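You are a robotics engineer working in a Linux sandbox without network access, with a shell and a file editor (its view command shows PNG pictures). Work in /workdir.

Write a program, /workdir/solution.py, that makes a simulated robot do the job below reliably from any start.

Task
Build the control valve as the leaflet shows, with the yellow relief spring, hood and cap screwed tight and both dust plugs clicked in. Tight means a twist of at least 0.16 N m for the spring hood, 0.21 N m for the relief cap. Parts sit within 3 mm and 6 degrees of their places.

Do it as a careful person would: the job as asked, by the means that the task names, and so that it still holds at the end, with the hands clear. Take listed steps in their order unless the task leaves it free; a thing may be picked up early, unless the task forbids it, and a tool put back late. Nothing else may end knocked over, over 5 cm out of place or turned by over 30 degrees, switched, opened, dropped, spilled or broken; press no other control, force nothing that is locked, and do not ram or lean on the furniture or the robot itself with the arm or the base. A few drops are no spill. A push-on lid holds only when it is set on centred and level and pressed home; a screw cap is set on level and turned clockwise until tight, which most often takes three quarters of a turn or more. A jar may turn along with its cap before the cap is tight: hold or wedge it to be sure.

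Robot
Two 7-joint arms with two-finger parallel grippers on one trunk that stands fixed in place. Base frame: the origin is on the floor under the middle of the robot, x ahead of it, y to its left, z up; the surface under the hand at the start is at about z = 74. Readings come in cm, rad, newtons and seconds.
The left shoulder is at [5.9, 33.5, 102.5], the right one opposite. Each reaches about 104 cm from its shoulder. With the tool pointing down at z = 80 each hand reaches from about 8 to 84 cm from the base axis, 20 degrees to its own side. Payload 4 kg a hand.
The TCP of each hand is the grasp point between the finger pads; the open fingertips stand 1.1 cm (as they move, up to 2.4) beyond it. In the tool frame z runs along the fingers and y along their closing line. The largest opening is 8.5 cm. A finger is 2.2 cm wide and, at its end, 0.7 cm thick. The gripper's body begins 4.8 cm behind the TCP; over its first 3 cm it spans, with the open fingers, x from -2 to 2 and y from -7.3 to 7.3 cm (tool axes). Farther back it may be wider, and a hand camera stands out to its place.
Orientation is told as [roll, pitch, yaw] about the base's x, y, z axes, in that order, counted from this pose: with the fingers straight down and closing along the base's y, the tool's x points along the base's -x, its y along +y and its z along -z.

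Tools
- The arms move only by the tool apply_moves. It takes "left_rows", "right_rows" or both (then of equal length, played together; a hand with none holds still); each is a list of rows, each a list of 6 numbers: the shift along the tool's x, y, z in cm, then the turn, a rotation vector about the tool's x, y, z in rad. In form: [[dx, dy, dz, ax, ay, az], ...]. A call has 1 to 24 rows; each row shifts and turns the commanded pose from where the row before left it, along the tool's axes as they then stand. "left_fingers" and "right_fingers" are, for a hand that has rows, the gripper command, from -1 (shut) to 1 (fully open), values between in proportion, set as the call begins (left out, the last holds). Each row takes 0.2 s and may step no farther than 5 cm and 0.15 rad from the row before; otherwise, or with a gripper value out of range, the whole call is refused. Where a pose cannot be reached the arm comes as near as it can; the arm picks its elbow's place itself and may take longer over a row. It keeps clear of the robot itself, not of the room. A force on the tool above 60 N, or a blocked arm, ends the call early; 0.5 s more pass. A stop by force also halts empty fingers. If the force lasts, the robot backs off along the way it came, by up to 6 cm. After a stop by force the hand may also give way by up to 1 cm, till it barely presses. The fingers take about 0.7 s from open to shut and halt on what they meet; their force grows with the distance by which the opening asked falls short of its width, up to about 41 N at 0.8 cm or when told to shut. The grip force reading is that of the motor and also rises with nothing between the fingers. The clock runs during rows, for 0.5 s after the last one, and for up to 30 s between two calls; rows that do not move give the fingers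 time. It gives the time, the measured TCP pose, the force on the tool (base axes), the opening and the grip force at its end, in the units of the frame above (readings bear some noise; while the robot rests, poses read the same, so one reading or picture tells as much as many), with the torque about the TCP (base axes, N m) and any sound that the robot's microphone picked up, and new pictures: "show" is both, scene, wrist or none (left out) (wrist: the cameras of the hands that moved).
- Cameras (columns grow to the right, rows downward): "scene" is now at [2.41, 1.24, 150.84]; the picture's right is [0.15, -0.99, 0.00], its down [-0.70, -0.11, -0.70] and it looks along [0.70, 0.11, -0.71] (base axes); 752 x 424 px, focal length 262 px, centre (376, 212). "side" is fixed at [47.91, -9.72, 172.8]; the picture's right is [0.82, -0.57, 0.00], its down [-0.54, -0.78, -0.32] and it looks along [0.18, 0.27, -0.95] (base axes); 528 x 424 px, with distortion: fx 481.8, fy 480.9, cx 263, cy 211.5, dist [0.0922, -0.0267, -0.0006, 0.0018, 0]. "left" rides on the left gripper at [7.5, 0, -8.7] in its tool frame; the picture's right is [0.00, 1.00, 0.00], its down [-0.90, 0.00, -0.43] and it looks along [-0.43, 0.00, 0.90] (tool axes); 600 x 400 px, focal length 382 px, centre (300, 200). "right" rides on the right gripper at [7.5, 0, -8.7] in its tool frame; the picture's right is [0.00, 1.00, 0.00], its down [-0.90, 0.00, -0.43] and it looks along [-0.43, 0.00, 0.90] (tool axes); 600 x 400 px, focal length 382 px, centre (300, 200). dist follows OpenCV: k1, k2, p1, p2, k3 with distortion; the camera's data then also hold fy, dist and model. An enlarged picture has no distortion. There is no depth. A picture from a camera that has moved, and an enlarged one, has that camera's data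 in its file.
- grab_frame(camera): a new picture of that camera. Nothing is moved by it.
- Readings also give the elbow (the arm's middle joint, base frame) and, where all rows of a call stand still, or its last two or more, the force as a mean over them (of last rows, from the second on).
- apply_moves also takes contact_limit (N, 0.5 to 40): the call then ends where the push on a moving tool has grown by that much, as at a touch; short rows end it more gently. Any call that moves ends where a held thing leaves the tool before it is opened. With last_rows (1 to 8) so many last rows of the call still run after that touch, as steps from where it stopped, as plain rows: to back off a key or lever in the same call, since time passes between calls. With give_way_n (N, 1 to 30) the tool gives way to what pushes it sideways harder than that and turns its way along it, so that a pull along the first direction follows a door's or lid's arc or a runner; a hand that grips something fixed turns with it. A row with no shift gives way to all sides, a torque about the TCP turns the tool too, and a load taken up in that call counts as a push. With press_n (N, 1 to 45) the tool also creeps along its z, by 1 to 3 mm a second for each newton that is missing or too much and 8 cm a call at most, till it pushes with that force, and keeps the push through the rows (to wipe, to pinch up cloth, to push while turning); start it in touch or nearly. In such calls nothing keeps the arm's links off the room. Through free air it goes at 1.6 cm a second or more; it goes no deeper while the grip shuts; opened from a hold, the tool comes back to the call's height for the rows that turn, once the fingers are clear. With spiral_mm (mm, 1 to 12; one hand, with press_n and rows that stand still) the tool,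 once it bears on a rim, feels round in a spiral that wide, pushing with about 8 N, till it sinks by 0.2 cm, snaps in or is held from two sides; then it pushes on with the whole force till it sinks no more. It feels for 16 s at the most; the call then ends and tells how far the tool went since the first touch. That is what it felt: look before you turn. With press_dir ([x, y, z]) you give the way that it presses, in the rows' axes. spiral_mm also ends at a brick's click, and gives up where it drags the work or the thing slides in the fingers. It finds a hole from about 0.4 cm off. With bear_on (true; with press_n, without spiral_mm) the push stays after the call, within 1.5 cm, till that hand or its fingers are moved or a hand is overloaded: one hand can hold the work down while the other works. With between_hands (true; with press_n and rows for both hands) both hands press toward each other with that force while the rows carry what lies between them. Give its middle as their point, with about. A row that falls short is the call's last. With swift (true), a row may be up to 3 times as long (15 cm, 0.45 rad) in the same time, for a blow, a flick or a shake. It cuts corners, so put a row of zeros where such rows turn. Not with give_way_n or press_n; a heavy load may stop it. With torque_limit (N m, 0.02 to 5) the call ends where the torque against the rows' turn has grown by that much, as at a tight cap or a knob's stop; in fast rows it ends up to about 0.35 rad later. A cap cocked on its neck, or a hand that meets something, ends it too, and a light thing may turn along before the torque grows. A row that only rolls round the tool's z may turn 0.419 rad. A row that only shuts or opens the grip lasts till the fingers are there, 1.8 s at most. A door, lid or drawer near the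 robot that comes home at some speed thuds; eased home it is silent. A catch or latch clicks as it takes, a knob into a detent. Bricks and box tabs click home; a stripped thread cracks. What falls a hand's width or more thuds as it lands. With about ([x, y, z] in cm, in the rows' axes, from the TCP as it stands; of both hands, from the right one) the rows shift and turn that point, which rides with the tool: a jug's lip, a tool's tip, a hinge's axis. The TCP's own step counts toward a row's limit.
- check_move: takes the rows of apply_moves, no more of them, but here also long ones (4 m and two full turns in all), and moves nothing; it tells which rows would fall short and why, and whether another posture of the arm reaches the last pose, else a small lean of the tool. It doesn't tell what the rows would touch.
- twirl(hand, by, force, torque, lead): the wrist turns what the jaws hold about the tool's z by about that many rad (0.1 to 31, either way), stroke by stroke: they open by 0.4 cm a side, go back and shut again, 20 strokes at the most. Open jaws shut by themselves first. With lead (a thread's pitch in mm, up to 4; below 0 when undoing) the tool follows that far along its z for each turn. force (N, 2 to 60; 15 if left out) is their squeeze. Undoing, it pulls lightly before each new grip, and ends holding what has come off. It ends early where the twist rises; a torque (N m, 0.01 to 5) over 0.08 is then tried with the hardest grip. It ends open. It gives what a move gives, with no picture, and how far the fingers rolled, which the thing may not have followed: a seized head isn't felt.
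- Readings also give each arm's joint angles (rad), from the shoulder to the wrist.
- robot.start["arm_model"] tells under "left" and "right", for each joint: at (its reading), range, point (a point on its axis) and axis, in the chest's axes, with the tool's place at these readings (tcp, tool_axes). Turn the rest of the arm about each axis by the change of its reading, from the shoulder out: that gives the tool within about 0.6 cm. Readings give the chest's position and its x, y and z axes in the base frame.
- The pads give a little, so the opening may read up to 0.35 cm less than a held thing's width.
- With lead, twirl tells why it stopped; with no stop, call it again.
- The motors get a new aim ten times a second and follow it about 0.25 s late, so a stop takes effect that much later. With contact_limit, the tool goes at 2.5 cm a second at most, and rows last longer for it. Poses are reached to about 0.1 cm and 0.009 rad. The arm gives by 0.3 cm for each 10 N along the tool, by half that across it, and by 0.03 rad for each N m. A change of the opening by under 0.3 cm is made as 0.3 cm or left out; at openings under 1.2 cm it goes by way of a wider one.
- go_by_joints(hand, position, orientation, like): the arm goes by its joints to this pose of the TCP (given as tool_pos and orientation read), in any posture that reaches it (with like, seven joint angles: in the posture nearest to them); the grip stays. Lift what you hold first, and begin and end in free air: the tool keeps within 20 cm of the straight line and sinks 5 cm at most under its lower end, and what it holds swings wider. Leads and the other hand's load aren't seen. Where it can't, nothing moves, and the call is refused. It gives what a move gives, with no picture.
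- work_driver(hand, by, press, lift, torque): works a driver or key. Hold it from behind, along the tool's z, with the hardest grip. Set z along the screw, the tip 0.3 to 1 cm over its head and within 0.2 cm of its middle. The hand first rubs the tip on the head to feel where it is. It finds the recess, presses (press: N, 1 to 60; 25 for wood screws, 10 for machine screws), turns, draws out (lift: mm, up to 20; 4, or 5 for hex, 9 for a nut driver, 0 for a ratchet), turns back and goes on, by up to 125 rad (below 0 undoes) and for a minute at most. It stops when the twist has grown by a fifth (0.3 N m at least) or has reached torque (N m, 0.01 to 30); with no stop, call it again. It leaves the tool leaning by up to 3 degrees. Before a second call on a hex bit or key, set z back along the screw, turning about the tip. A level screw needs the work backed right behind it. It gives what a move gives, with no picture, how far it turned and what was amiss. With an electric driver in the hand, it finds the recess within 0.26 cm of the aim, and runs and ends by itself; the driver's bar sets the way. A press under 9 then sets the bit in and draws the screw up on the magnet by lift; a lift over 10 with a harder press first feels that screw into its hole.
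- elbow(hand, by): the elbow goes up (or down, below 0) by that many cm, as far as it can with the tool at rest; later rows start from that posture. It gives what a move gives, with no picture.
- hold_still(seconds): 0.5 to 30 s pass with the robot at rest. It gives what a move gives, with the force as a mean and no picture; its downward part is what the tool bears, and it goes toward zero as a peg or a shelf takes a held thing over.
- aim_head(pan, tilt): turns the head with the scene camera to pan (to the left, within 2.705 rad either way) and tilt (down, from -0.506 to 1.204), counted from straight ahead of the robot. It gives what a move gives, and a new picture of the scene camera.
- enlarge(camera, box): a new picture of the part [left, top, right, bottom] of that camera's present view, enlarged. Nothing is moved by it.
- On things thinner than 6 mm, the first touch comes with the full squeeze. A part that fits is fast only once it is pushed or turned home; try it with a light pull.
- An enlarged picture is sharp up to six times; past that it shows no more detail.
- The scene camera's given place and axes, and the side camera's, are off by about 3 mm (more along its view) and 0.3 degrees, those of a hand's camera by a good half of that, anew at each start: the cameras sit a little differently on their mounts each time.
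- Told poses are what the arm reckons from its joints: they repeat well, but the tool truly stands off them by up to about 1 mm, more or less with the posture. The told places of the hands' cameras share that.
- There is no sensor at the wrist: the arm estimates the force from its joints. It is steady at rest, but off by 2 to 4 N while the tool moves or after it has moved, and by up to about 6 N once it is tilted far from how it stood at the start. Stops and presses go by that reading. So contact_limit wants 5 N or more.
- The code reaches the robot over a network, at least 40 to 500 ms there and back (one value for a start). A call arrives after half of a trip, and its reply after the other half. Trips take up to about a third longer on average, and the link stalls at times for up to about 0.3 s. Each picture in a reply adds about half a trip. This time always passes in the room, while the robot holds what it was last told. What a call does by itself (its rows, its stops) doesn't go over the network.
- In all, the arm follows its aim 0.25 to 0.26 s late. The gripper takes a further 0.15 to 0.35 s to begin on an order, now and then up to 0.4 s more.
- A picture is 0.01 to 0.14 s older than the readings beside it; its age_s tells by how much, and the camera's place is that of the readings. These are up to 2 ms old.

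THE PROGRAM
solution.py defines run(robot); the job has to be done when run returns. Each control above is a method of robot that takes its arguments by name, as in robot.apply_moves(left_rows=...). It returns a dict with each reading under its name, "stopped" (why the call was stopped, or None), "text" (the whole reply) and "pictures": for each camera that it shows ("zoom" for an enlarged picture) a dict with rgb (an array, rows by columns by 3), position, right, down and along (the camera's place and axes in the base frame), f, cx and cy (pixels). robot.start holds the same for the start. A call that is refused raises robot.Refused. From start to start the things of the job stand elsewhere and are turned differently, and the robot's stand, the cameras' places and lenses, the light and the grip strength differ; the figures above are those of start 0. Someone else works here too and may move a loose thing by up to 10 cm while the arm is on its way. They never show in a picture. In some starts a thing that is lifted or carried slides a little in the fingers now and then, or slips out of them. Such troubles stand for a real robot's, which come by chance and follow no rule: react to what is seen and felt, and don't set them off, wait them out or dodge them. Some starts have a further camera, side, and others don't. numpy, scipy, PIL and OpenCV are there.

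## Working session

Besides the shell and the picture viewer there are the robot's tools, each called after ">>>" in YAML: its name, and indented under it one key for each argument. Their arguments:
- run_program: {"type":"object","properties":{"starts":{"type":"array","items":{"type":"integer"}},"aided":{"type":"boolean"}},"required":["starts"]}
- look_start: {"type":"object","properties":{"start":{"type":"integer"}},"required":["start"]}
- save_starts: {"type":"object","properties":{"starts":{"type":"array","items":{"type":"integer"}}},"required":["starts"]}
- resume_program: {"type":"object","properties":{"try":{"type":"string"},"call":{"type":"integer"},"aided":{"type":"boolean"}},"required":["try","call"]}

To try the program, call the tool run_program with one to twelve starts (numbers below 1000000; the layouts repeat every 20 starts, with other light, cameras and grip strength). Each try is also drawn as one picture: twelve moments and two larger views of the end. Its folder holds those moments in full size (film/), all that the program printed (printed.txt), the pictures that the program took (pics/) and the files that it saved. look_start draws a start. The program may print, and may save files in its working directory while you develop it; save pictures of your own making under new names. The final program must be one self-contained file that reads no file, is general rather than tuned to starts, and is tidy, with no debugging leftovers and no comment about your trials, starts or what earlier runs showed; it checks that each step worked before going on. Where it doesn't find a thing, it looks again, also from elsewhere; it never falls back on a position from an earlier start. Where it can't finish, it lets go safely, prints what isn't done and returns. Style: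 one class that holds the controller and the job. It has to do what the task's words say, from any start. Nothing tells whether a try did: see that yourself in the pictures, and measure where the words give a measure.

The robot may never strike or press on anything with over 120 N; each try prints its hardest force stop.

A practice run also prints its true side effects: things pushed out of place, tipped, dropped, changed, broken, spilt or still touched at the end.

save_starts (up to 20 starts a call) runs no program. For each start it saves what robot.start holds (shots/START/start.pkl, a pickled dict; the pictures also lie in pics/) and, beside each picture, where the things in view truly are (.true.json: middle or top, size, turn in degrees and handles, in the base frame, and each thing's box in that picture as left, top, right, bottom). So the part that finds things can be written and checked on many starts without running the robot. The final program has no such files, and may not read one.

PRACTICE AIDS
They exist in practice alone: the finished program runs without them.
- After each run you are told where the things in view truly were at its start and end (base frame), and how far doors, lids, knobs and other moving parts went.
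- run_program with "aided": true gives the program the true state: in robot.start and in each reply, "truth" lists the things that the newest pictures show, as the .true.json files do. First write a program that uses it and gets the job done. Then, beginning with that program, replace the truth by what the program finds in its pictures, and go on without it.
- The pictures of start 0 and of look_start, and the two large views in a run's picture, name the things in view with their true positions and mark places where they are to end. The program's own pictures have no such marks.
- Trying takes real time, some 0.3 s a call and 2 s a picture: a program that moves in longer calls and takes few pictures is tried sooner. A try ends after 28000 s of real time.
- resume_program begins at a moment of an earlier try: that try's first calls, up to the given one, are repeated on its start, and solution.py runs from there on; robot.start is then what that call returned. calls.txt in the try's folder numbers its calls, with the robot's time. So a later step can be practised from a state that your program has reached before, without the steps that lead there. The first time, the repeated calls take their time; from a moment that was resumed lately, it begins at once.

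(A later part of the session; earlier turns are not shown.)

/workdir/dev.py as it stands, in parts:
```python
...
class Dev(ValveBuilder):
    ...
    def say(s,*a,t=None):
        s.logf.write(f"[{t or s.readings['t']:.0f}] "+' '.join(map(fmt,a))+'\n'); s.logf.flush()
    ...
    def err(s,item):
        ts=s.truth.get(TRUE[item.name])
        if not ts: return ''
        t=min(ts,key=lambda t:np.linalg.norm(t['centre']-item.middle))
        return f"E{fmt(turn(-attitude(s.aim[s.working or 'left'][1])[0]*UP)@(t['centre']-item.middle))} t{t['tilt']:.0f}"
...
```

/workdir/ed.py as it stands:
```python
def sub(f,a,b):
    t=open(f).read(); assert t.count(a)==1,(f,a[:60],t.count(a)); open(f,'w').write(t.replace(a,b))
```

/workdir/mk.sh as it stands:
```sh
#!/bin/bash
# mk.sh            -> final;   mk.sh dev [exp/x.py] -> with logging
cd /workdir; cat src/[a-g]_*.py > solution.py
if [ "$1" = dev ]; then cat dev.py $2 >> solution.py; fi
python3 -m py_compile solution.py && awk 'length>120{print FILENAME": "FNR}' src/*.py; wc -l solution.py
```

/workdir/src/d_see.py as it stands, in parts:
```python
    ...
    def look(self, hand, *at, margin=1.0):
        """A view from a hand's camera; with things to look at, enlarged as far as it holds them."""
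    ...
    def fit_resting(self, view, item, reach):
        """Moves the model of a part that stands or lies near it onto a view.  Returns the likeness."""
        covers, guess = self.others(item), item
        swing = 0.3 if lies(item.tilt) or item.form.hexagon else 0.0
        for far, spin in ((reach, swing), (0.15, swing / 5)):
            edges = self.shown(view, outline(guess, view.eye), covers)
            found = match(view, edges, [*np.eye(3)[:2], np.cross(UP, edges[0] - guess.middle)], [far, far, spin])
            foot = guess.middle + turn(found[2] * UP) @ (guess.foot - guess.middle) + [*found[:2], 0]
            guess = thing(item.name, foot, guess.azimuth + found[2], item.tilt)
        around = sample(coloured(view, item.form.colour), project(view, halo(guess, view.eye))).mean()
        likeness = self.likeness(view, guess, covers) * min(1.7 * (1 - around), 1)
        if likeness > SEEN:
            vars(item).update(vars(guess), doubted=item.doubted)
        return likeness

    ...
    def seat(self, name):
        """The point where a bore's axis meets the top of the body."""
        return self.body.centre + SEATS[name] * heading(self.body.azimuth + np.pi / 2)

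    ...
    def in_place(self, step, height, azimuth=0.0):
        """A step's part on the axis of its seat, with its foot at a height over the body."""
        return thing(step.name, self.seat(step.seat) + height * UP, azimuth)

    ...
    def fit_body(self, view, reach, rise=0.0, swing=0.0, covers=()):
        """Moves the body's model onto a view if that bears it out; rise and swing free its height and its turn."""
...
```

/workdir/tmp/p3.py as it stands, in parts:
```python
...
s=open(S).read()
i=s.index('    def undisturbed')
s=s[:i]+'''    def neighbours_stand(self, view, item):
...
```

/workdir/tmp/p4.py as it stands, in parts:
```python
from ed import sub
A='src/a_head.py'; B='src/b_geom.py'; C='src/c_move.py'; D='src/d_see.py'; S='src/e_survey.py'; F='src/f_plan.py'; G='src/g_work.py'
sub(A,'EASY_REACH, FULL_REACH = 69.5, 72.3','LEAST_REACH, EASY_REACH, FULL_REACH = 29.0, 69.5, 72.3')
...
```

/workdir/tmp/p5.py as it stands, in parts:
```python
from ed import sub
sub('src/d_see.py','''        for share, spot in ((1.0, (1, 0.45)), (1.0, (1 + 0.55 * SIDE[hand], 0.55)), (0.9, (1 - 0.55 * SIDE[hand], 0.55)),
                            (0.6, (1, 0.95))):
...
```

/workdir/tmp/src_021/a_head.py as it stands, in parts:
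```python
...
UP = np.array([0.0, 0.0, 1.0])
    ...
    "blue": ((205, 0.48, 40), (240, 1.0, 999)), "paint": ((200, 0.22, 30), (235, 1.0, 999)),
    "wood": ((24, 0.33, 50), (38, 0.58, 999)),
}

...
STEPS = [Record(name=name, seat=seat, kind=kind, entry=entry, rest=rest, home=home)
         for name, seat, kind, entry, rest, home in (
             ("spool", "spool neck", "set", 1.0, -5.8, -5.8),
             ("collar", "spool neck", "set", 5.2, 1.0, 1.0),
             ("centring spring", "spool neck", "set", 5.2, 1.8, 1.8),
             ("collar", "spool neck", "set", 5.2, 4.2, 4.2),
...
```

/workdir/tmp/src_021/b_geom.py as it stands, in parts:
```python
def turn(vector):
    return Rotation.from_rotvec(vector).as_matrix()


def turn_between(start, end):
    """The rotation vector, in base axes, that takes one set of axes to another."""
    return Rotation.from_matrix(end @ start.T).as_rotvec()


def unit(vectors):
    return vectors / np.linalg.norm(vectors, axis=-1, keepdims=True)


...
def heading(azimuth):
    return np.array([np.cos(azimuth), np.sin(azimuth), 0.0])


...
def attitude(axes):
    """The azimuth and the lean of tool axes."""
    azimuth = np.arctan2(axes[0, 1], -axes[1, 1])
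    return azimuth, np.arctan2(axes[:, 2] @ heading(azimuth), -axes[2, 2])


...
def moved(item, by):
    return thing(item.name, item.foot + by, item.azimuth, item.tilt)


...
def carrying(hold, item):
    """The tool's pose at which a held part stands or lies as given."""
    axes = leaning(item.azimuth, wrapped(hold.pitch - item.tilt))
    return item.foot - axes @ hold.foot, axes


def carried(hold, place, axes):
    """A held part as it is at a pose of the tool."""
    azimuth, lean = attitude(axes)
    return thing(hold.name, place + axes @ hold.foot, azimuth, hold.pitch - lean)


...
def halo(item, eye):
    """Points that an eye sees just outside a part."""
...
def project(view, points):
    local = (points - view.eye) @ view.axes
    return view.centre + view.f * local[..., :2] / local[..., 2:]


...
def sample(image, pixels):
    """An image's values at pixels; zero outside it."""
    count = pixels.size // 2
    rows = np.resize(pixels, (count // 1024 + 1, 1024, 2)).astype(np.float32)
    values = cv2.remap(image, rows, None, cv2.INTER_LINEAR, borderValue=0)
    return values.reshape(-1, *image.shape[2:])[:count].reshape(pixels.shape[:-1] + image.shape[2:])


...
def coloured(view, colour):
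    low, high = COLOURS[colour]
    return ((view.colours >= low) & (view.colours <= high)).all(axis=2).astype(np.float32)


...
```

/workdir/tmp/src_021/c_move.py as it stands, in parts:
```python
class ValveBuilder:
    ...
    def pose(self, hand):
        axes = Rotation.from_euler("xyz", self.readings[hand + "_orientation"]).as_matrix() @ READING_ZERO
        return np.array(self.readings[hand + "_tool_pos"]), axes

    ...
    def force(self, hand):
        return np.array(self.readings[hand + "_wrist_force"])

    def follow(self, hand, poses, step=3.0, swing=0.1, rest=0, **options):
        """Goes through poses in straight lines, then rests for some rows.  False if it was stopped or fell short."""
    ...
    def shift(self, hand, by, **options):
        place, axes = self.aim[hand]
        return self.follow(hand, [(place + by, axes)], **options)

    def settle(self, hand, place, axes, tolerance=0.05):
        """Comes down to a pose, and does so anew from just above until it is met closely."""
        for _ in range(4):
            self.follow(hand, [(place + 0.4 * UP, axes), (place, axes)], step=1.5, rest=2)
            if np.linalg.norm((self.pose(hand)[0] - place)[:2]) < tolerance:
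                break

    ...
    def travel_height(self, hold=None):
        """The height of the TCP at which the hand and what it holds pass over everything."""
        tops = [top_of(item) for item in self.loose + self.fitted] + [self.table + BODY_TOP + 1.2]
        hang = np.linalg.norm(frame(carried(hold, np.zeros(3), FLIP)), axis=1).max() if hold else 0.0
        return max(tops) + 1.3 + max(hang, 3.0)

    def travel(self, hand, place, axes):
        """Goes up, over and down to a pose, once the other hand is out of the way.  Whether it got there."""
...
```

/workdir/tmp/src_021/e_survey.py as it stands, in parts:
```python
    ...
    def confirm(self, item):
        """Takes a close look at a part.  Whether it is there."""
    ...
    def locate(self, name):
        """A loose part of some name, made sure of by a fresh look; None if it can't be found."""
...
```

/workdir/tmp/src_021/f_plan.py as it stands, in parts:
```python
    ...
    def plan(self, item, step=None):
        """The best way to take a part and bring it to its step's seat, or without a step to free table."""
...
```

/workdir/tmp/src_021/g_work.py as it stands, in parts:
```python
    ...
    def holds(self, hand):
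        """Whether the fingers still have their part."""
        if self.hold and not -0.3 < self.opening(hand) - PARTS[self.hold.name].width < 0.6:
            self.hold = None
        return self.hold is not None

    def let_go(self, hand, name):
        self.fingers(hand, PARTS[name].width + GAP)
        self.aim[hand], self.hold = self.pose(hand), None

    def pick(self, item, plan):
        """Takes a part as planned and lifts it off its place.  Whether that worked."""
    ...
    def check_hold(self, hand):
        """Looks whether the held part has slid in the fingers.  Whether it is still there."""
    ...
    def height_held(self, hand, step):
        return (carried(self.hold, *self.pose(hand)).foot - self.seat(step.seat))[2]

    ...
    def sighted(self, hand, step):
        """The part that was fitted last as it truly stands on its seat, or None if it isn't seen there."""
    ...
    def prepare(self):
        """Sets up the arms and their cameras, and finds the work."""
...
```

```bash
cd /workdir && for s in 0 1 2 4 5 6 7 9 10 11; do echo "--- $s"; sed -n '/STEP 9/,$p' runs/021_start$s/log.txt | grep -E "press|!|sighted" | sed 's/stopped in row//; s/(left hand)//; s/(right hand)//; s/it sank and bears again, or is held from two sides/SANK/; s/the force on the tool changed.*/CONTACT/' | cut -c1-90 | head -12 | tr '\n' ';' | tr -s ' '; echo; done; echo; grep -h -B3 -A1 "lowered \(cap\|hood\)" runs/021*/log.txt | grep -E "press|lowered" | cut -c1-90 | paste - - | tr -s ' '
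```

```text
--- 0
[1058] ! 2 : SANK heard: snap;[1058] press 25 [-0.01,0.04,-0.76] tip 0.27;[1067] press 45 [-0.09,-0.09,-1.18] tip 0.87;[1072] sighted v81 red plug 0.12 q 0.92 E[0.03,0.07,-0.1] t0;[1107] ! 2 : SANK heard: snap;[1107] press 25 [-0.01,0.03,-0.8] tip 0.26;[1116] press 45 [-0.02,0.05,-1.2] tip 0.90;[1119] sighted v87 blue plug 0.02 q 0.91 E[-0.02,0.14,-0.1] t0;
--- 1
[1166] ! 2 : SANK;[1166] press 25 [0.06,0.04,-0.42] tip 0.64;[1175] ! heard: snap;[1175] press 45 [0.0,-0.04,-1.06] tip 0.91;[1178] sighted v85 red plug 0.14 q 0.94 E[-0.11,0.05,-0.06] t0;[1221] ! 2 : SANK heard: snap;[1221] press 25 [-0.15,-0.13,-0.8] tip 0.24;[1229] press 45 [-0.01,0.06,-1.19] tip 0.90;[1235] sighted v92 blue plug 0.10 q 0.92 E[-0.12,0.05,-0.16] t0;
--- 2
[1122] ! 2 : SANK heard: snap;[1122] press 25 [0.01,0.04,-0.82] tip 0.23;[1131] press 45 [-0.12,0.06,-1.09] tip 0.94;[1135] sighted v84 red plug 0.18 q 0.66 E[0.01,0.01,0.07] t0;[1171] ! 2 : SANK heard: snap;[1171] press 25 [-0.01,-0.02,-0.79] tip 0.32;[1180] press 45 [-0.04,0.04,-1.04] tip 1.06;[1186] sighted v91 blue plug 0.11 q 0.85 E[-0.01,0.06,0.07] t0;
--- 4
[1137] ! 2 : SANK heard: snap;[1137] press 25 [0.0,-0.02,-0.85] tip 0.25;[1146] press 45 [-0.03,-0.04,-1.21] tip 0.86;[1151] sighted v103 red plug 0.16 q 0.96 E[-0.0,-0.04,-0.15] t0;[1201] press 25 [-0.03,0.02,-0.4] tip 0.68;[1211] ! heard: snap;[1211] press 45 [0.2,0.08,-1.32] tip 0.80;[1216] sighted v109 blue plug 0.27 q 0.51 E[-0.02,0.01,-0.15] t0;
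--- 5
[1078] ! 2 : SANK;[1078] press 25 [-0.41,0.03,-0.41] tip 0.60;[1086] ! heard: snap;[1086] press 45 [0.2,-0.02,-1.1] tip 0.91;[1091] sighted v83 red plug 0.14 q 0.93 E[-0.06,-0.03,-0.06] t0;[1125] ! 2 : SANK heard: snap;[1125] press 25 [-0.01,-0.03,-0.76] tip 0.21;[1134] press 45 [-0.05,0.06,-1.15] tip 0.89;[1141] sighted v90 blue plug 0.07 q 0.95 E[-0.04,-0.05,-0.06] t0;
--- 6
[1013] ! 2 : SANK heard: snap;[1013] press 25 [0.04,0.01,-0.81] tip 0.26;[1021] press 45 [-0.04,-0.04,-1.23] tip 0.82;[1026] sighted v82 red plug 0.16 q 0.97 E[0.04,0.01,-0.04] t0;[1058] ! 2 : SANK heard: snap;[1058] press 25 [-0.02,-0.03,-0.78] tip 0.26;[1066] press 45 [-0.03,0.01,-1.02] tip 0.96;[1072] sighted v89 blue plug 0.10 q 0.90 E[-0.04,-0.07,-0.14] t0;
--- 7
[987] press 25 [-0.11,-0.05,-0.29] tip 0.78;[996] press 45 [0.22,-0.19,-0.89] tip 1.33;[999] sighted v81 red plug 0.70 q 0.57 E[0.19,-0.02,0.39] t7;[1034] ! 2 : SANK;[1034] press 25 [0.07,-0.05,-0.43] tip 0.87;[1042] ! heard: snap;[1042] press 45 [-0.05,-0.08,-1.14] tip 0.96;[1046] sighted v87 red plug 0.13 q 0.95 E[0.07,0.02,-0.01] t0;[1092] press 25 [-0.09,-0.13,-0.31] tip 0.75;[1100] press 45 [0.17,0.13,-0.79] tip 1.34;[1104] sighted v93 blue plug 0.66 q 0.82 E[0.05,0.02,0.39] t7;[1118] ! 4 : the held thing left the tool;
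--- 9
[1250] ! 2 : SANK;[1250] press 25 [-0.35,0.14,-0.45] tip 0.62;[1259] ! heard: snap;[1259] press 45 [0.17,-0.07,-1.24] tip 0.84;[1263] sighted v133 red plug 0.07 q 0.97 E[0.09,-0.04,-0.1] t0;[1301] ! 2 : SANK heard: snap;[1301] press 25 [-0.01,-0.03,-0.77] tip 0.27;[1310] press 45 [-0.08,0.03,-1.12] tip 0.95;[1314] sighted v139 blue plug 0.03 q 0.94 E[0.01,-0.01,-0.1] t0;
--- 10
[1218] ! 2 : SANK heard: snap;[1218] press 25 [0.05,0.0,-0.79] tip 0.25;[1228] press 45 [-0.04,0.04,-1.11] tip 0.91;[1234] sighted v81 red plug 0.10 q 0.96 E[0.08,0.07,-0.04] t0;[1281] ! 2 : SANK heard: snap;[1281] press 25 [-0.01,-0.01,-0.73] tip 0.27;[1291] press 45 [-0.03,0.0,-1.18] tip 0.89;[1296] sighted v87 blue plug 0.03 q 0.92 E[0.1,-0.05,-0.04] t0;
--- 11
[1148] ! 2 : SANK heard: snap;[1148] press 25 [-0.02,0.01,-0.8] tip 0.21;[1157] press 45 [-0.05,-0.06,-1.15] tip 0.92;[1160] sighted v108 red plug 0.14 q 0.97 E[0.05,0.05,-0.04] t0;[1197] ! 2 : SANK heard: snap;[1197] press 25 [0.0,-0.02,-0.8] tip 0.25;[1206] press 45 [0.0,0.02,-1.12] tip 0.89;[1210] sighted v114 blue plug -0.00 q 0.95 E[0.04,-0.02,-0.04] t0;

[276] press 9 [-0.01,0.0,-0.03] tip 3.68	[276] lowered hood True [0.05,0.03,0.53] [1.0,0.1,8.1]
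[720] press 9 [-0.16,0.01,-0.31] tip 2.09	[720] lowered cap True [-0.01,0.06,0.91] [2.4,-1.1,0.5]
[379] press 9 [-0.03,0.01,-0.02] tip 3.72	[379] lowered hood True [0.1,-0.02,0.61] [8.7,-3.2,6.4]
[815] press 9 [-0.04,0.07,-0.06] tip 2.37	[815] lowered cap True [-0.01,0.11,1.18] [0.2,1.9,6.9]
[331] press 9 [0.12,0.05,-0.41] tip 3.63	[331] lowered hood True [0.05,0.02,0.61] [0.3,-0.9,-0.3]
[840] press 9 [0.03,-0.01,-0.02] tip 2.15	[840] lowered cap True [-0.02,-0.01,0.9] [-2.3,0.6,6.8]
[266] press 9 [-0.01,0.01,-0.03] tip 3.70	[266] lowered hood True [-0.04,-0.03,0.63] [7.5,-3.3,5.8]
[825] press 9 [-0.01,-0.02,-0.06] tip 2.03	[825] lowered cap True [0.1,0.04,0.9] [-0.3,1.3,6.4]
[313] press 9 [-0.04,0.0,-0.03] tip 3.67	[313] lowered hood True [0.07,0.01,0.56] [2.9,-1.5,6.8]
[788] press 9 [-0.07,0.06,-0.32] tip 2.08	[788] lowered cap True [-0.02,0.04,0.91] [-1.2,-1.2,7.6]
[287] press 9 [-0.05,0.03,-0.03] tip 3.70	[287] lowered hood True [0.09,-0.02,0.63] [8.3,1.7,3.0]
[276] press 9 [0.11,-0.12,-0.4] tip 3.72	[276] lowered hood True [0.09,-0.07,0.62] [-1.8,0.0,0.6]
[799] press 9 [-0.02,-0.03,-0.06] tip 2.02	[799] lowered cap True [0.04,0.04,0.86] [5.2,1.6,4.7]
[277] press 9 [0.12,-0.07,-0.39] tip 3.75	[277] lowered hood True [0.05,-0.11,0.61] [1.9,-0.4,0.6]
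[744] press 9 [-0.04,0.06,-0.3] tip 2.05	[744] lowered cap True [0.01,0.02,0.86] [2.5,0.9,-1.5]
[265] press 9 [0.02,-0.01,-0.04] tip 3.69	[265] lowered hood True [0.13,0.0,0.59] [0.8,0.7,6.3]
[710] press 9 [0.0,-0.02,-0.04] tip 2.05	[710] lowered cap True [-0.02,0.03,0.87] [-1.9,0.8,8.8]
[247] press 9 [0.15,0.03,-0.39] tip 3.72	[247] lowered hood True [0.06,0.06,0.6] [0.0,-1.8,2.9]
[670] press 9 [-0.02,-0.01,-0.03] tip 2.24	[670] lowered cap True [0.02,0.11,1.07] [0.8,-1.4,1.1]
[278] press 9 [0.01,0.0,-0.03] tip 3.74	[278] lowered hood True [0.04,-0.01,0.64] [-1.0,5.7,10.6]
[487] press 9 [0.01,-0.01,-0.04] tip 3.67	[487] lowered hood True [0.08,-0.0,0.59] [1.6,1.9,7.0]
[920] press 9 [-0.06,-0.13,-0.35] tip 2.00	[920] lowered cap True [0.04,-0.03,0.88] [-0.1,-0.1,0.6]
```

```bash
cd /workdir && cat > tmp/p6.py <<'E'
from ed import sub
sub('src/a_head.py','''    "wood": ((24, 0.33, 50), (38, 0.58, 999)),
''','''    "wood": ((24, 0.33, 50), (38, 0.58, 999)), "paper": ((-60, 0.0, 85), (300, 0.11, 999)),
''')
sub('src/d_see.py','''sample(coloured(view, item.form.colour), project(view, halo(guess, view.eye)))''','''sample(coloured(view, "paper"), project(view, halo(guess, view.eye)))''')
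E
PYTHONPATH=. python3 tmp/p6.py
cat > exp/pl1.py <<'E'
class X(Dev):
    def run(s):
        s.prepare()
        for k,step in enumerate(STEPS[9:]):
            s.step=step
            item=s.locate(step.name); plan=s.plan(item,step); h=plan.hand
            if not s.pick(item,plan): continue
            az=plan.goal.azimuth
            place, axes = carrying(s.hold, moved(s.in_place(step, 0.0, az), -3.5 * heading(az)))
            s.travel(h, np.r_[place[:2], s.travel_height(s.hold)], axes)
            if not s.holds(h): continue
            view=s.look(h); s.fit_body(view,.3,covers=[carried(s.hold,view.tool,view.tool_axes)])
            s.travel(h,*carrying(s.hold,s.in_place(step,1.0,az))); s.check_hold(h)
            place,axes=carrying(s.hold,s.in_place(step,0.,az)); s.settle(h,place+.4*UP,axes)
            R=turn(-az*UP); f0=s.force(h); lean=attitude(axes)[1]
            s.follow(h,[(place-.25*UP,axes)],step=.3,contact_limit=8,rest=1)
            s.say('down',s.height_held(h,step),R@(s.force(h)-f0),'lean',lean)
            d=axes.T@-UP
            if k: d=unit(d*[.5,.5,1])
            for n in (12,20,28,36,45):
                s.follow(h,[],rest=8,press_n=n,press_dir=d.tolist(),bear_on=True)
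                c=carried(s.hold,*s.pose(h))
                s.say('press',n,R@(c.foot-s.seat(step.seat)),R@(s.force(h)-f0),s.err(c))
            s.let_go(h,step.name); s.shift(h,5*UP); s.fitted.append(s.in_place(step,step.home)); s.sighted(h,step); s.fitted=[]
def run(robot): X(robot).run()
E
./mk.sh dev exp/pl1.py
```

```text
1436 solution.py
```

>>> run_program:
  starts: [7,4,5,9,3]
  aided: true

```text
start 7: the program ran to its end; ended at 171 s after 115 calls; force stops 0; side effects: none; picture: runs/023_start7/film.png
truly, at the start (base frame, cm): valve spool middle [59.9, 17.0, 80.0], turned -110.0 degrees; spring collar middle [53.3, 19.4, 76.8], turned -110.0 degrees; centring spring middle [61.8, 22.2, 77.6], turned -110.0 degrees; spring collar middle [55.2, 24.6, 76.8], turned -110.0 degrees; relief poppet middle [58.9, -25.5, 76.1], turned 115.0 degrees; yellow relief spring middle [80.7, -24.6, 77.9], turned -89.0 degrees; copper washer middle [73.6, -13.7, 77.3], turned -89.0 degrees; spring hood middle [62.9, 27.7, 79.3], turned -110.0 degrees; relief cap middle [73.7, -19.2, 78.2], turned -89.0 degrees; red dust plug middle [57.1, 29.8, 77.3], turned -110.0 degrees; blue dust plug middle [73.7, -24.7, 77.3], turned -89.0 degrees; spool parts board middle [58.2, 23.5, 75.8], turned -110.0 degrees; relief parts board middle [76.9, -19.2, 75.9], turned -89.0 degrees; green relief spring middle [80.7, -19.1, 77.9], turned -89.0 degrees
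truly, at the end (base frame, cm): valve spool middle [59.9, 17.0, 80.0], turned -110.0 degrees; spring collar middle [53.3, 19.4, 76.8], turned -110.0 degrees; centring spring middle [61.8, 22.2, 77.6], turned -110.0 degrees; spring collar middle [55.2, 24.6, 76.8], turned -110.0 degrees; relief poppet middle [58.9, -25.5, 76.1], turned 115.0 degrees; yellow relief spring middle [80.7, -24.6, 77.9], turned -89.0 degrees; copper washer middle [73.6, -13.7, 77.3], turned -89.0 degrees; spring hood middle [62.9, 27.7, 79.3], turned -110.0 degrees; relief cap middle [73.7, -19.2, 78.2], turned -89.0 degrees; red dust plug middle [71.0, 12.8, 81.5], turned -170.0 degrees; blue dust plug middle [71.1, -2.7, 81.9], turned -88.0 degrees; relief parts board middle [76.9, -19.2, 75.9], turned -89.0 degrees; green relief spring middle [80.7, -19.1, 77.9], turned -89.0 degrees; spool parts board middle [58.2, 23.5, 75.8], turned -110.0 degrees; leaflet middle [101.4, -4.3, 87.3], turned -92.0 degrees

start 4: the program ran to its end; ended at 189 s after 113 calls; force stops 0; side effects: none; picture: runs/023_start4/film.png
truly, at the start (base frame, cm): valve spool middle [72.2, 26.4, 80.0], turned -61.0 degrees; spring collar middle [66.1, 22.9, 76.8], turned -61.0 degrees; centring spring middle [69.5, 31.1, 77.6], turned -61.0 degrees; spring collar middle [63.4, 27.7, 76.8], turned -61.0 degrees; relief poppet middle [53.9, -8.2, 76.1], turned 141.0 degrees; yellow relief spring middle [61.6, -25.1, 77.9], turned -103.0 degrees; copper washer middle [57.3, -12.7, 77.3], turned -103.0 degrees; spring hood middle [66.1, 35.6, 79.3], turned -61.0 degrees; relief cap middle [56.1, -18.1, 78.2], turned -103.0 degrees; red dust plug middle [60.7, 32.6, 77.3], turned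 -61.0 degrees; blue dust plug middle [54.8, -23.5, 77.3], turned -103.0 degrees; green relief spring middle [62.9, -19.7, 77.9], turned -103.0 degrees; relief parts board middle [59.2, -18.8, 75.9], turned -103.0 degrees; spool parts board middle [66.2, 29.3, 75.8], turned -61.0 degrees
truly, at the end (base frame, cm): valve spool middle [72.2, 26.4, 80.0], turned -61.0 degrees; spring collar middle [66.1, 22.9, 76.8], turned -61.0 degrees; centring spring middle [69.5, 31.1, 77.6], turned -61.0 degrees; spring collar middle [63.4, 27.7, 76.8], turned -61.0 degrees; relief poppet middle [53.9, -8.2, 76.1], turned 141.0 degrees; yellow relief spring middle [61.6, -25.1, 77.9], turned -103.0 degrees; copper washer middle [57.3, -12.7, 77.3], turned -103.0 degrees; spring hood middle [66.1, 35.6, 79.3], turned -61.0 degrees; relief cap middle [56.1, -18.1, 78.2], turned -103.0 degrees; red dust plug middle [71.0, 12.8, 81.5], turned -128.0 degrees; blue dust plug middle [71.0, -2.8, 81.5], turned -88.0 degrees; green relief spring middle [62.9, -19.7, 77.9], turned -103.0 degrees; relief parts board middle [59.2, -18.8, 75.9], turned -103.0 degrees; spool parts board middle [66.2, 29.3, 75.8], turned -61.0 degrees; leaflet middle [96.9, -7.8, 87.3], turned -72.0 degrees

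start 5: the program ran to its end; ended at 194 s after 118 calls; force stops 0; side effects: none; picture: runs/023_start5/film.png
truly, at the start (base frame, cm): valve spool middle [70.0, 29.0, 80.0], turned -86.0 degrees; spring collar middle [63.0, 28.5, 76.8], turned -86.0 degrees; centring spring middle [69.6, 34.5, 77.6], turned -86.0 degrees; spring collar middle [62.6, 34.0, 76.8], turned -86.0 degrees; relief poppet middle [60.2, 7.1, 76.1], turned -142.0 degrees; yellow relief spring middle [72.8, -28.3, 77.9], turned -71.0 degrees; copper washer middle [62.7, -20.2, 77.3], turned -71.0 degrees; spring hood middle [68.5, 40.0, 79.3], turned -86.0 degrees; relief cap middle [64.4, -25.4, 78.2], turned -71.0 degrees; red dust plug middle [62.3, 39.6, 77.3], turned -86.0 degrees; blue dust plug middle [66.2, -30.6, 77.3], turned -71.0 degrees; relief parts board middle [67.5, -24.3, 75.9], turned -71.0 degrees; green relief spring middle [71.1, -23.1, 77.9], turned -71.0 degrees
truly, at the end (base frame, cm): valve spool middle [70.0, 29.0, 80.0], turned -86.0 degrees; spring collar middle [63.0, 28.5, 76.8], turned -86.0 degrees; centring spring middle [69.6, 34.5, 77.6], turned -86.0 degrees; spring collar middle [62.6, 34.0, 76.8], turned -86.0 degrees; relief poppet middle [60.2, 7.1, 76.1], turned -142.0 degrees; yellow relief spring middle [72.8, -28.3, 77.9], turned -71.0 degrees; copper washer middle [62.7, -20.2, 77.3], turned -71.0 degrees; spring hood middle [68.5, 40.0, 79.3], turned -86.0 degrees; relief cap middle [64.4, -25.4, 78.2], turned -71.0 degrees; red dust plug middle [71.0, 12.8, 81.5], turned -163.0 degrees; blue dust plug middle [71.0, -2.8, 81.5], turned 49.0 degrees; green relief spring middle [71.1, -23.1, 77.9], turned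 -71.0 degrees; relief parts board middle [67.5, -24.3, 75.9], turned -71.0 degrees; spool parts board middle [65.8, 34.2, 75.8], turned -86.0 degrees; leaflet middle [99.5, 13.1, 87.3], turned -88.0 degrees

start 9: the program ran to its end; ended at 183 s after 114 calls; force stops 0; side effects: none; picture: runs/023_start9/film.png
truly, at the start (base frame, cm): valve spool middle [72.4, 28.9, 80.0], turned -77.0 degrees; spring collar middle [65.6, 27.3, 76.8], turned -77.0 degrees; centring spring middle [71.1, 34.3, 77.6], turned -77.0 degrees; spring collar middle [64.3, 32.7, 76.8], turned -77.0 degrees; relief poppet middle [73.5, -6.3, 77.1], turned -26.0 degrees; yellow relief spring middle [78.2, -27.4, 77.9], turned -96.0 degrees; copper washer middle [72.5, -15.7, 77.3], turned -96.0 degrees; spring hood middle [69.1, 39.6, 79.3], turned -77.0 degrees; relief cap middle [71.9, -21.1, 78.2], turned -96.0 degrees; red dust plug middle [63.0, 38.2, 77.3], turned -77.0 degrees; blue dust plug middle [71.3, -26.6, 77.3], turned -96.0 degrees; spool parts board middle [67.4, 33.4, 75.8], turned -77.0 degrees; relief parts board middle [75.1, -21.5, 75.9], turned -96.0 degrees; green relief spring middle [78.8, -21.9, 77.9], turned -96.0 degrees
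truly, at the end (base frame, cm): valve spool middle [72.4, 28.9, 80.0], turned -77.0 degrees; spring collar middle [65.6, 27.3, 76.8], turned -77.0 degrees; centring spring middle [71.1, 34.3, 77.6], turned -77.0 degrees; spring collar middle [64.3, 32.7, 76.8], turned -77.0 degrees; relief poppet middle [73.5, -6.3, 77.1], turned -26.0 degrees; yellow relief spring middle [78.2, -27.4, 77.9], turned -96.0 degrees; copper washer middle [72.5, -15.7, 77.3], turned -96.0 degrees; spring hood middle [69.1, 39.6, 79.3], turned -77.0 degrees; relief cap middle [71.9, -21.1, 78.2], turned -96.0 degrees; red dust plug middle [71.0, 12.8, 81.5], turned -151.0 degrees; blue dust plug middle [71.0, -2.8, 81.5], turned -87.0 degrees; relief parts board middle [75.1, -21.5, 75.9], turned -96.0 degrees; green relief spring middle [78.8, -21.9, 77.9], turned -96.0 degrees; spool parts board middle [67.4, 33.4, 75.8], turned -77.0 degrees; leaflet middle [98.3, 15.5, 87.3], turned -107.0 degrees

start 3: the program ran to its end; ended at 188 s after 115 calls; force stops 0; side effects: none; picture: runs/023_start3/film.png
truly, at the start (base frame, cm): valve spool middle [71.9, 21.8, 80.0], turned -57.0 degrees; spring collar middle [66.0, 18.0, 76.8], turned -57.0 degrees; centring spring middle [68.9, 26.4, 77.6], turned -57.0 degrees; spring collar middle [63.0, 22.6, 76.8], turned -57.0 degrees; relief poppet middle [70.2, -9.7, 76.1], turned -106.0 degrees; yellow relief spring middle [74.3, -36.0, 77.9], turned -112.0 degrees; copper washer middle [71.9, -23.1, 77.3], turned -112.0 degrees; spring hood middle [65.1, 30.6, 79.3], turned -57.0 degrees; relief cap middle [69.9, -28.2, 78.2], turned -112.0 degrees; red dust plug middle [59.9, 27.2, 77.3], turned -57.0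 degrees; blue dust plug middle [67.8, -33.3, 77.3], turned -112.0 degrees; spool parts board middle [65.7, 24.3, 75.8], turned -57.0 degrees; relief parts board middle [72.8, -29.5, 75.9], turned -112.0 degrees; green relief spring middle [76.3, -30.9, 77.9], turned -112.0 degrees
truly, at the end (base frame, cm): valve spool middle [71.9, 21.8, 80.0], turned -57.0 degrees; spring collar middle [66.0, 18.0, 76.8], turned -57.0 degrees; centring spring middle [68.9, 26.4, 77.6], turned -57.0 degrees; spring collar middle [63.0, 22.6, 76.8], turned -57.0 degrees; relief poppet middle [70.2, -9.7, 76.1], turned -106.0 degrees; yellow relief spring middle [74.3, -36.0, 77.9], turned -112.0 degrees; copper washer middle [71.9, -23.1, 77.3], turned -112.0 degrees; spring hood middle [65.1, 30.6, 79.3], turned -57.0 degrees; relief cap middle [69.9, -28.2, 78.2], turned -112.0 degrees; red dust plug middle [76.0, 7.8, 81.5], turned -111.0 degrees; blue dust plug middle [76.0, -7.8, 81.6], turned -87.0 degrees; relief parts board middle [72.8, -29.5, 75.9], turned -112.0 degrees; green relief spring middle [76.3, -30.9, 77.9], turned -112.0 degrees; spool parts board middle [65.7, 24.3, 75.8], turned -57.0 degrees; leaflet middle [101.0, -3.9, 87.3], turned -101.0 degrees
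```

```bash
cd /workdir && for d in runs/023*; do echo $d; grep -E "down|press|heard|sighted" $d/log.txt | cut -c1-120; done
```

```text
runs/023_start3
[122] down -0.08 [-0.16,1.13,2.2] lean 0.41
[125] press 12 [0.04,-0.04,-0.4] [-4.09,-2.49,12.6] E[-0.11,-0.02,-0.02] t1
[127] press 20 [0.14,-0.02,-0.54] [-5.27,-3.54,20.2] E[-0.12,-0.09,-0.08] t3
[129]     !  heard: snap
[129] press 28 [0.12,-0.0,-1.04] [-8.97,-6.14,28.4] E[-0.18,-0.05,0.01] t0
[132] press 36 [0.18,0.01,-1.2] [-12.79,-7.74,36.5] E[-0.24,-0.07,0.17] t0
[134] press 45 [0.19,0.01,-1.19] [-16.38,-10.17,45.6] E[-0.24,-0.06,0.17] t0
[140]  sighted v31 red plug 0.08 q 0.98 E[-0.09,0.0,-0.02] t0
[170] down -0.08 [0.07,1.08,2.9] lean 0.33
[172] press 12 [0.05,0.07,-0.21] [-4.52,3.63,11.0] E[-0.01,0.0,-0.11] t0
[174] press 20 [0.07,0.06,-0.45] [-10.15,7.19,19.1] E[-0.04,0.02,-0.07] t0
[176] press 28 [0.23,0.04,-0.56] [-12.04,8.06,26.6] E[-0.1,0.08,-0.06] t5
[179] press 36 [0.26,0.0,-0.64] [-17.15,11.11,33.2] E[-0.17,-0.02,-0.08] t7
[181]     !  heard: snap
[181] press 45 [0.45,0.03,-1.24] [-20.37,13.88,42.9] E[-0.41,0.04,0.42] t5
[187]  sighted v37 blue plug 0.27 q 0.84 E[-0.02,0.08,0.08] t5
runs/023_start4
[124] down -0.09 [-0.43,1.58,1.7] lean 0.33
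[126] press 12 [0.03,-0.0,-0.4] [-2.8,-1.54,10.3] E[-0.01,-0.01,-0.01] t0
[128] press 20 [0.03,-0.0,-0.51] [-5.51,-3.89,18.2] E[-0.01,-0.01,-0.11] t0
[130]     !  heard: snap
[130] press 28 [0.05,-0.0,-0.95] [-8.99,-7.86,27.4] E[-0.03,-0.01,-0.07] t0
[133] press 36 [0.12,0.0,-1.17] [-10.9,-9.34,34.6] E[-0.09,-0.02,0.15] t0
[135] press 45 [0.11,0.0,-1.17] [-13.63,-12.0,43.9] E[-0.09,-0.02,0.15] t0
[142]  sighted v31 red plug 0.12 q 0.92 E[-0.0,-0.02,-0.01] t0
[171] down -0.09 [1.01,-0.34,2.6] lean 0.33
[173] press 12 [0.09,-0.01,-0.36] [-3.48,2.03,11.0] E[-0.08,0.05,-0.06] t0
[175]     !  heard: snap
[175] press 20 [0.09,0.01,-0.91] [-7.23,3.33,16.0] E[-0.08,0.03,-0.1] t0
[178] press 28 [0.09,0.0,-0.92] [-13.62,6.8,25.2] E[-0.08,0.04,-0.09] t0
[180] press 36 [0.28,0.01,-1.18] [-17.14,7.89,32.5] E[-0.26,0.03,0.16] t0
[182] press 45 [0.28,0.01,-1.18] [-21.04,10.25,41.4] E[-0.26,0.03,0.16] t0
[189]  sighted v37 blue plug 0.10 q 0.93 E[-0.02,0.04,-0.01] t0
runs/023_start5
[124] down -0.08 [1.98,-0.17,3.3] lean 0.33
[126] press 12 [0.05,-0.07,-0.23] [-0.19,-3.06,11.6] E[-0.07,0.02,-0.05] t1
[128] press 20 [0.07,-0.07,-0.42] [-2.77,-5.13,18.8] E[-0.09,0.02,-0.06] t2
[131] press 28 [0.2,-0.04,-0.54] [-3.81,-7.62,26.4] E[-0.12,-0.05,-0.04] t6
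[133]     !  heard: snap
[133] press 36 [0.16,-0.04,-1.14] [-8.66,-9.94,34.9] E[-0.17,-0.01,0.26] t1
[135] press 45 [0.16,-0.04,-1.14] [-11.69,-12.8,44.0] E[-0.17,-0.01,0.26] t1
[141]  sighted v32 red plug 0.15 q 0.90 E[-0.06,-0.02,0.03] t1
[176] down -0.17 [-0.68,0.59,2.8] lean 0.25
[178] press 12 [-0.01,0.0,-0.48] [-4.79,2.67,11.8] E[-0.05,0.01,0.01] t0
[180]     !  heard: snap
[180] press 20 [-0.01,0.01,-0.92] [-9.83,6.75,20.3] E[-0.05,0.0,-0.05] t0
[183] press 28 [-0.01,0.02,-0.93] [-13.87,9.19,27.5] E[-0.06,-0.0,-0.04] t0
[185] press 36 [0.11,-0.01,-1.14] [-16.36,12.06,35.9] E[-0.17,0.02,0.17] t0
[187] press 45 [0.1,-0.02,-1.15] [-19.97,15.54,43.6] E[-0.17,0.03,0.18] t0
[194]  sighted v38 blue plug 0.16 q 0.94 E[-0.05,-0.03,0.03] t1
runs/023_start7
[110] down -0.05 [-0.89,-1.36,4.2] lean 0.33
[113] press 12 [0.03,0.04,-0.19] [-2.63,-2.7,11.0] E[-0.05,0.03,-0.08] t0
[115] press 20 [0.02,0.03,-0.4] [-5.1,-5.25,20.2] E[-0.04,0.04,-0.07] t0
[117]     !  heard: snap
[117] press 28 [0.05,0.03,-0.9] [-7.54,-8.02,27.5] E[-0.06,0.04,-0.07] t0
[119] press 36 [0.05,0.04,-0.91] [-9.89,-10.3,34.9] E[-0.06,0.03,-0.06] t0
[121] press 45 [0.1,0.07,-1.15] [-11.72,-12.36,44.4] E[-0.12,0.0,0.18] t0
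[127]  sighted v30 red plug 0.10 q 0.87 E[0.04,0.06,0.03] t0
[154] down -0.04 [0.61,1.74,2.4] lean 0.33
[157] press 12 [0.02,0.05,-0.24] [-5.29,4.57,10.6] E[-0.03,0.01,-0.03] t0
[159] press 20 [0.17,0.04,-0.45] [-7.54,5.46,18.4] E[-0.08,0.07,-0.02] t5
[161] press 28 [0.2,0.04,-0.49] [-11.94,7.89,26.3] E[-0.07,-0.01,0.02] t7
[163] press 36 [0.51,0.01,-1.13] [-14.39,8.32,33.9] E[-0.37,0.01,0.66] t8
[165] press 45 [0.51,0.02,-1.13] [-18.64,11.29,41.7] E[-0.38,0.01,0.56] t8
[171]  sighted v36 blue plug 0.73 q 0.79 E[0.09,0.09,0.43] t8
runs/023_start9
[117] down -0.09 [-1.99,1.47,2.8] lean 0.33
[119] press 12 [-0.03,0.04,-0.25] [-6.34,-2.24,12.2] E[0.07,0.0,0.02] t0
[121] press 20 [-0.04,0.04,-0.47] [-8.55,-3.93,20.2] E[0.08,0.0,-0.06] t0
[124]     !  heard: snap
[124] press 28 [0.01,0.05,-0.9] [-9.18,-6.48,29.0] E[0.04,-0.01,-0.04] t0
[126] press 36 [0.0,0.04,-0.98] [-11.09,-9.8,35.2] E[0.04,-0.0,0.04] t0
[128] press 45 [0.05,0.05,-1.13] [-13.8,-12.68,44.8] E[0.0,-0.01,0.19] t0
[135]  sighted v31 red plug 0.12 q 0.95 E[0.05,-0.0,0.07] t1
[165] down -0.08 [-1.19,1.86,3.5] lean 0.33
[167] press 12 [-0.01,-0.06,-0.4] [-5.41,4.96,11.9] E[0.0,0.04,-0.03] t2
[170]     !  heard: snap
[170] press 20 [0.06,-0.06,-0.79] [-11.69,6.65,18.1] E[-0.06,0.04,-0.04] t4
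[172] press 28 [0.07,-0.05,-0.8] [-16.14,8.35,25.7] E[-0.06,0.03,-0.04] t4
[174] press 36 [0.12,-0.08,-1.04] [-21.01,11.19,34.4] E[-0.11,0.06,0.21] t0
[176] press 45 [0.11,-0.08,-1.05] [-25.05,12.79,41.9] E[-0.11,0.06,0.22] t0
[182]  sighted v37 blue plug 0.10 q 0.96 E[0.01,-0.02,0.07] t1
```

```bash
cd /workdir
cat > exp/pl2.py <<'E'
class X(Dev):
    def run(s):
        s.prepare()
        for k,step in enumerate(STEPS[9:]):
            s.step=step; s.fitted=[s.in_place(e,e.home) for e in STEPS[:9]]
            item=[i for i in s.loose if i.name==step.name][0]; s.confirm(item); plan=s.plan(item,step); h=plan.hand
            if not s.pick(item,plan): continue
            az=plan.goal.azimuth
            place, axes = carrying(s.hold, moved(s.in_place(step, 0.0, az), -3.5 * heading(az)))
            s.travel(h, np.r_[place[:2], s.travel_height(s.hold)], axes)
            if not s.holds(h): continue
            view=s.look(h); s.fit_body(view,.3,covers=[carried(s.hold,view.tool,view.tool_axes)])
            s.travel(h,*carrying(s.hold,s.in_place(step,1.0,az))); s.check_hold(h)
            place,axes=carrying(s.hold,s.in_place(step,0.,az)); s.settle(h,place+.4*UP,axes)
            R=turn(-az*UP); f0=s.force(h); lean=attitude(axes)[1]
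            s.follow(h,[(place-.25*UP,axes)],step=.3,contact_limit=8,rest=1)
            s.say('down',s.height_held(h,step),R@(s.force(h)-f0),'lean',lean,az)
            d=axes.T@-UP
            for n in (12,20,28,36,45):
                if k==0: s.follow(h,[],rest=10,press_n=n,press_dir=d.tolist(),bear_on=True,give_way_n=2)
                else:
                    s.follow(h,[],rest=8,press_n=n,press_dir=d.tolist(),bear_on=True)
                    f=(s.force(h)-f0); d=unit(d+axes.T@(f*[1,1,0])/f[2]*.7)
                c=carried(s.hold,*s.pose(h))
                s.say('press',n,R@(c.foot-s.seat(step.seat)),R@(s.force(h)-f0),s.err(c),np.degrees(turn_between(axes,s.pose(h)[1])),R@axes@d)
            s.let_go(h,step.name); s.shift(h,5*UP); s.fitted=[s.in_place(step,step.home)]; s.sighted(h,step); s.fitted=[]
def run(robot): X(robot).run()
E
./mk.sh dev exp/pl2.py
```

```text
1438 solution.py
```

>>> run_program:
  starts: [7,5,3]
  aided: true

```text
start 7: the program ran to its end; ended at 177 s after 113 calls; force stops 0; side effects: none; picture: runs/024_start7/film.png
truly, at the start (base frame, cm): valve spool middle [59.9, 17.0, 80.0], turned -110.0 degrees; spring collar middle [53.3, 19.4, 76.8], turned -110.0 degrees; centring spring middle [61.8, 22.2, 77.6], turned -110.0 degrees; spring collar middle [55.2, 24.6, 76.8], turned -110.0 degrees; relief poppet middle [58.9, -25.5, 76.1], turned 115.0 degrees; yellow relief spring middle [80.7, -24.6, 77.9], turned -89.0 degrees; copper washer middle [73.6, -13.7, 77.3], turned -89.0 degrees; spring hood middle [62.9, 27.7, 79.3], turned -110.0 degrees; relief cap middle [73.7, -19.2, 78.2], turned -89.0 degrees; red dust plug middle [57.1, 29.8, 77.3], turned -110.0 degrees; blue dust plug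 middle [73.7, -24.7, 77.3], turned -89.0 degrees; spool parts board middle [58.2, 23.5, 75.8], turned -110.0 degrees; relief parts board middle [76.9, -19.2, 75.9], turned -89.0 degrees; green relief spring middle [80.7, -19.1, 77.9], turned -89.0 degrees
truly, at the end (base frame, cm): valve spool middle [59.9, 17.0, 80.0], turned -110.0 degrees; spring collar middle [53.3, 19.4, 76.8], turned -110.0 degrees; centring spring middle [61.8, 22.2, 77.6], turned -110.0 degrees; spring collar middle [55.2, 24.6, 76.8], turned -110.0 degrees; relief poppet middle [58.9, -25.5, 76.1], turned 115.0 degrees; yellow relief spring middle [80.7, -24.6, 77.9], turned -89.0 degrees; copper washer middle [73.6, -13.7, 77.3], turned -89.0 degrees; spring hood middle [62.9, 27.7, 79.3], turned -110.0 degrees; relief cap middle [73.7, -19.2, 78.2], turned -89.0 degrees; red dust plug middle [71.0, 12.8, 81.5], turned 176.0 degrees; blue dust plug middle [71.0, -2.8, 81.5], turned -67.0 degrees; relief parts board middle [76.9, -19.2, 75.9], turned -89.0 degrees; green relief spring middle [80.7, -19.1, 77.9], turned -89.0 degrees; spool parts board middle [58.2, 23.5, 75.8], turned -110.0 degrees; leaflet middle [101.4, -4.3, 87.3], turned -92.0 degrees

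start 5: the program ran to its end; ended at 198 s after 115 calls; force stops 0; side effects: none; picture: runs/024_start5/film.png
truly, at the start (base frame, cm): valve spool middle [70.0, 29.0, 80.0], turned -86.0 degrees; spring collar middle [63.0, 28.5, 76.8], turned -86.0 degrees; centring spring middle [69.6, 34.5, 77.6], turned -86.0 degrees; spring collar middle [62.6, 34.0, 76.8], turned -86.0 degrees; relief poppet middle [60.2, 7.1, 76.1], turned -142.0 degrees; yellow relief spring middle [72.8, -28.3, 77.9], turned -71.0 degrees; copper washer middle [62.7, -20.2, 77.3], turned -71.0 degrees; spring hood middle [68.5, 40.0, 79.3], turned -86.0 degrees; relief cap middle [64.4, -25.4, 78.2], turned -71.0 degrees; red dust plug middle [62.3, 39.6, 77.3], turned -86.0 degrees; blue dust plug middle [66.2, -30.6, 77.3], turned -71.0 degrees; relief parts board middle [67.5, -24.3, 75.9], turned -71.0 degrees; green relief spring middle [71.1, -23.1, 77.9], turned -71.0 degrees
truly, at the end (base frame, cm): valve spool middle [70.0, 29.0, 80.0], turned -86.0 degrees; spring collar middle [63.0, 28.5, 76.8], turned -86.0 degrees; centring spring middle [69.6, 34.5, 77.6], turned -86.0 degrees; spring collar middle [62.6, 34.0, 76.8], turned -86.0 degrees; relief poppet middle [60.2, 7.1, 76.1], turned -142.0 degrees; yellow relief spring middle [72.8, -28.3, 77.9], turned -71.0 degrees; copper washer middle [62.7, -20.2, 77.3], turned -71.0 degrees; spring hood middle [68.5, 40.0, 79.3], turned -86.0 degrees; relief cap middle [64.4, -25.4, 78.2], turned -71.0 degrees; red dust plug middle [70.9, 12.8, 81.6], turned -176.0 degrees; blue dust plug middle [71.0, -2.8, 81.5], turned 64.0 degrees; green relief spring middle [71.1, -23.1, 77.9], turned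 -71.0 degrees; relief parts board middle [67.5, -24.3, 75.9], turned -71.0 degrees; spool parts board middle [65.8, 34.2, 75.8], turned -86.0 degrees; leaflet middle [99.5, 13.1, 87.3], turned -88.0 degrees

start 3: the program ran to its end; ended at 194 s after 115 calls; force stops 0; side effects: none; picture: runs/024_start3/film.png
truly, at the start (base frame, cm): valve spool middle [71.9, 21.8, 80.0], turned -57.0 degrees; spring collar middle [66.0, 18.0, 76.8], turned -57.0 degrees; centring spring middle [68.9, 26.4, 77.6], turned -57.0 degrees; spring collar middle [63.0, 22.6, 76.8], turned -57.0 degrees; relief poppet middle [70.2, -9.7, 76.1], turned -106.0 degrees; yellow relief spring middle [74.3, -36.0, 77.9], turned -112.0 degrees; copper washer middle [71.9, -23.1, 77.3], turned -112.0 degrees; spring hood middle [65.1, 30.6, 79.3], turned -57.0 degrees; relief cap middle [69.9, -28.2, 78.2], turned -112.0 degrees; red dust plug middle [59.9, 27.2, 77.3], turned -57.0 degrees; blue dust plug middle [67.8, -33.3, 77.3], turned -112.0 degrees; spool parts board middle [65.7, 24.3, 75.8], turned -57.0 degrees; relief parts board middle [72.8, -29.5, 75.9], turned -112.0 degrees; green relief spring middle [76.3, -30.9, 77.9], turned -112.0 degrees
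truly, at the end (base frame, cm): valve spool middle [71.9, 21.8, 80.0], turned -57.0 degrees; spring collar middle [66.0, 18.0, 76.8], turned -57.0 degrees; centring spring middle [68.9, 26.4, 77.6], turned -57.0 degrees; spring collar middle [63.0, 22.6, 76.8], turned -57.0 degrees; relief poppet middle [70.2, -9.7, 76.1], turned -106.0 degrees; yellow relief spring middle [74.3, -36.0, 77.9], turned -112.0 degrees; copper washer middle [71.9, -23.1, 77.3], turned -112.0 degrees; spring hood middle [65.1, 30.6, 79.3], turned -57.0 degrees; relief cap middle [69.9, -28.2, 78.2], turned -112.0 degrees; red dust plug middle [76.0, 7.8, 81.5], turned -124.0 degrees; blue dust plug middle [76.0, -7.8, 81.5], turned -74.0 degrees; relief parts board middle [72.8, -29.5, 75.9], turned -112.0 degrees; green relief spring middle [76.3, -30.9, 77.9], turned -112.0 degrees; spool parts board middle [65.7, 24.3, 75.8], turned -57.0 degrees; leaflet middle [101.0, -3.9, 87.3], turned -101.0 degrees
```

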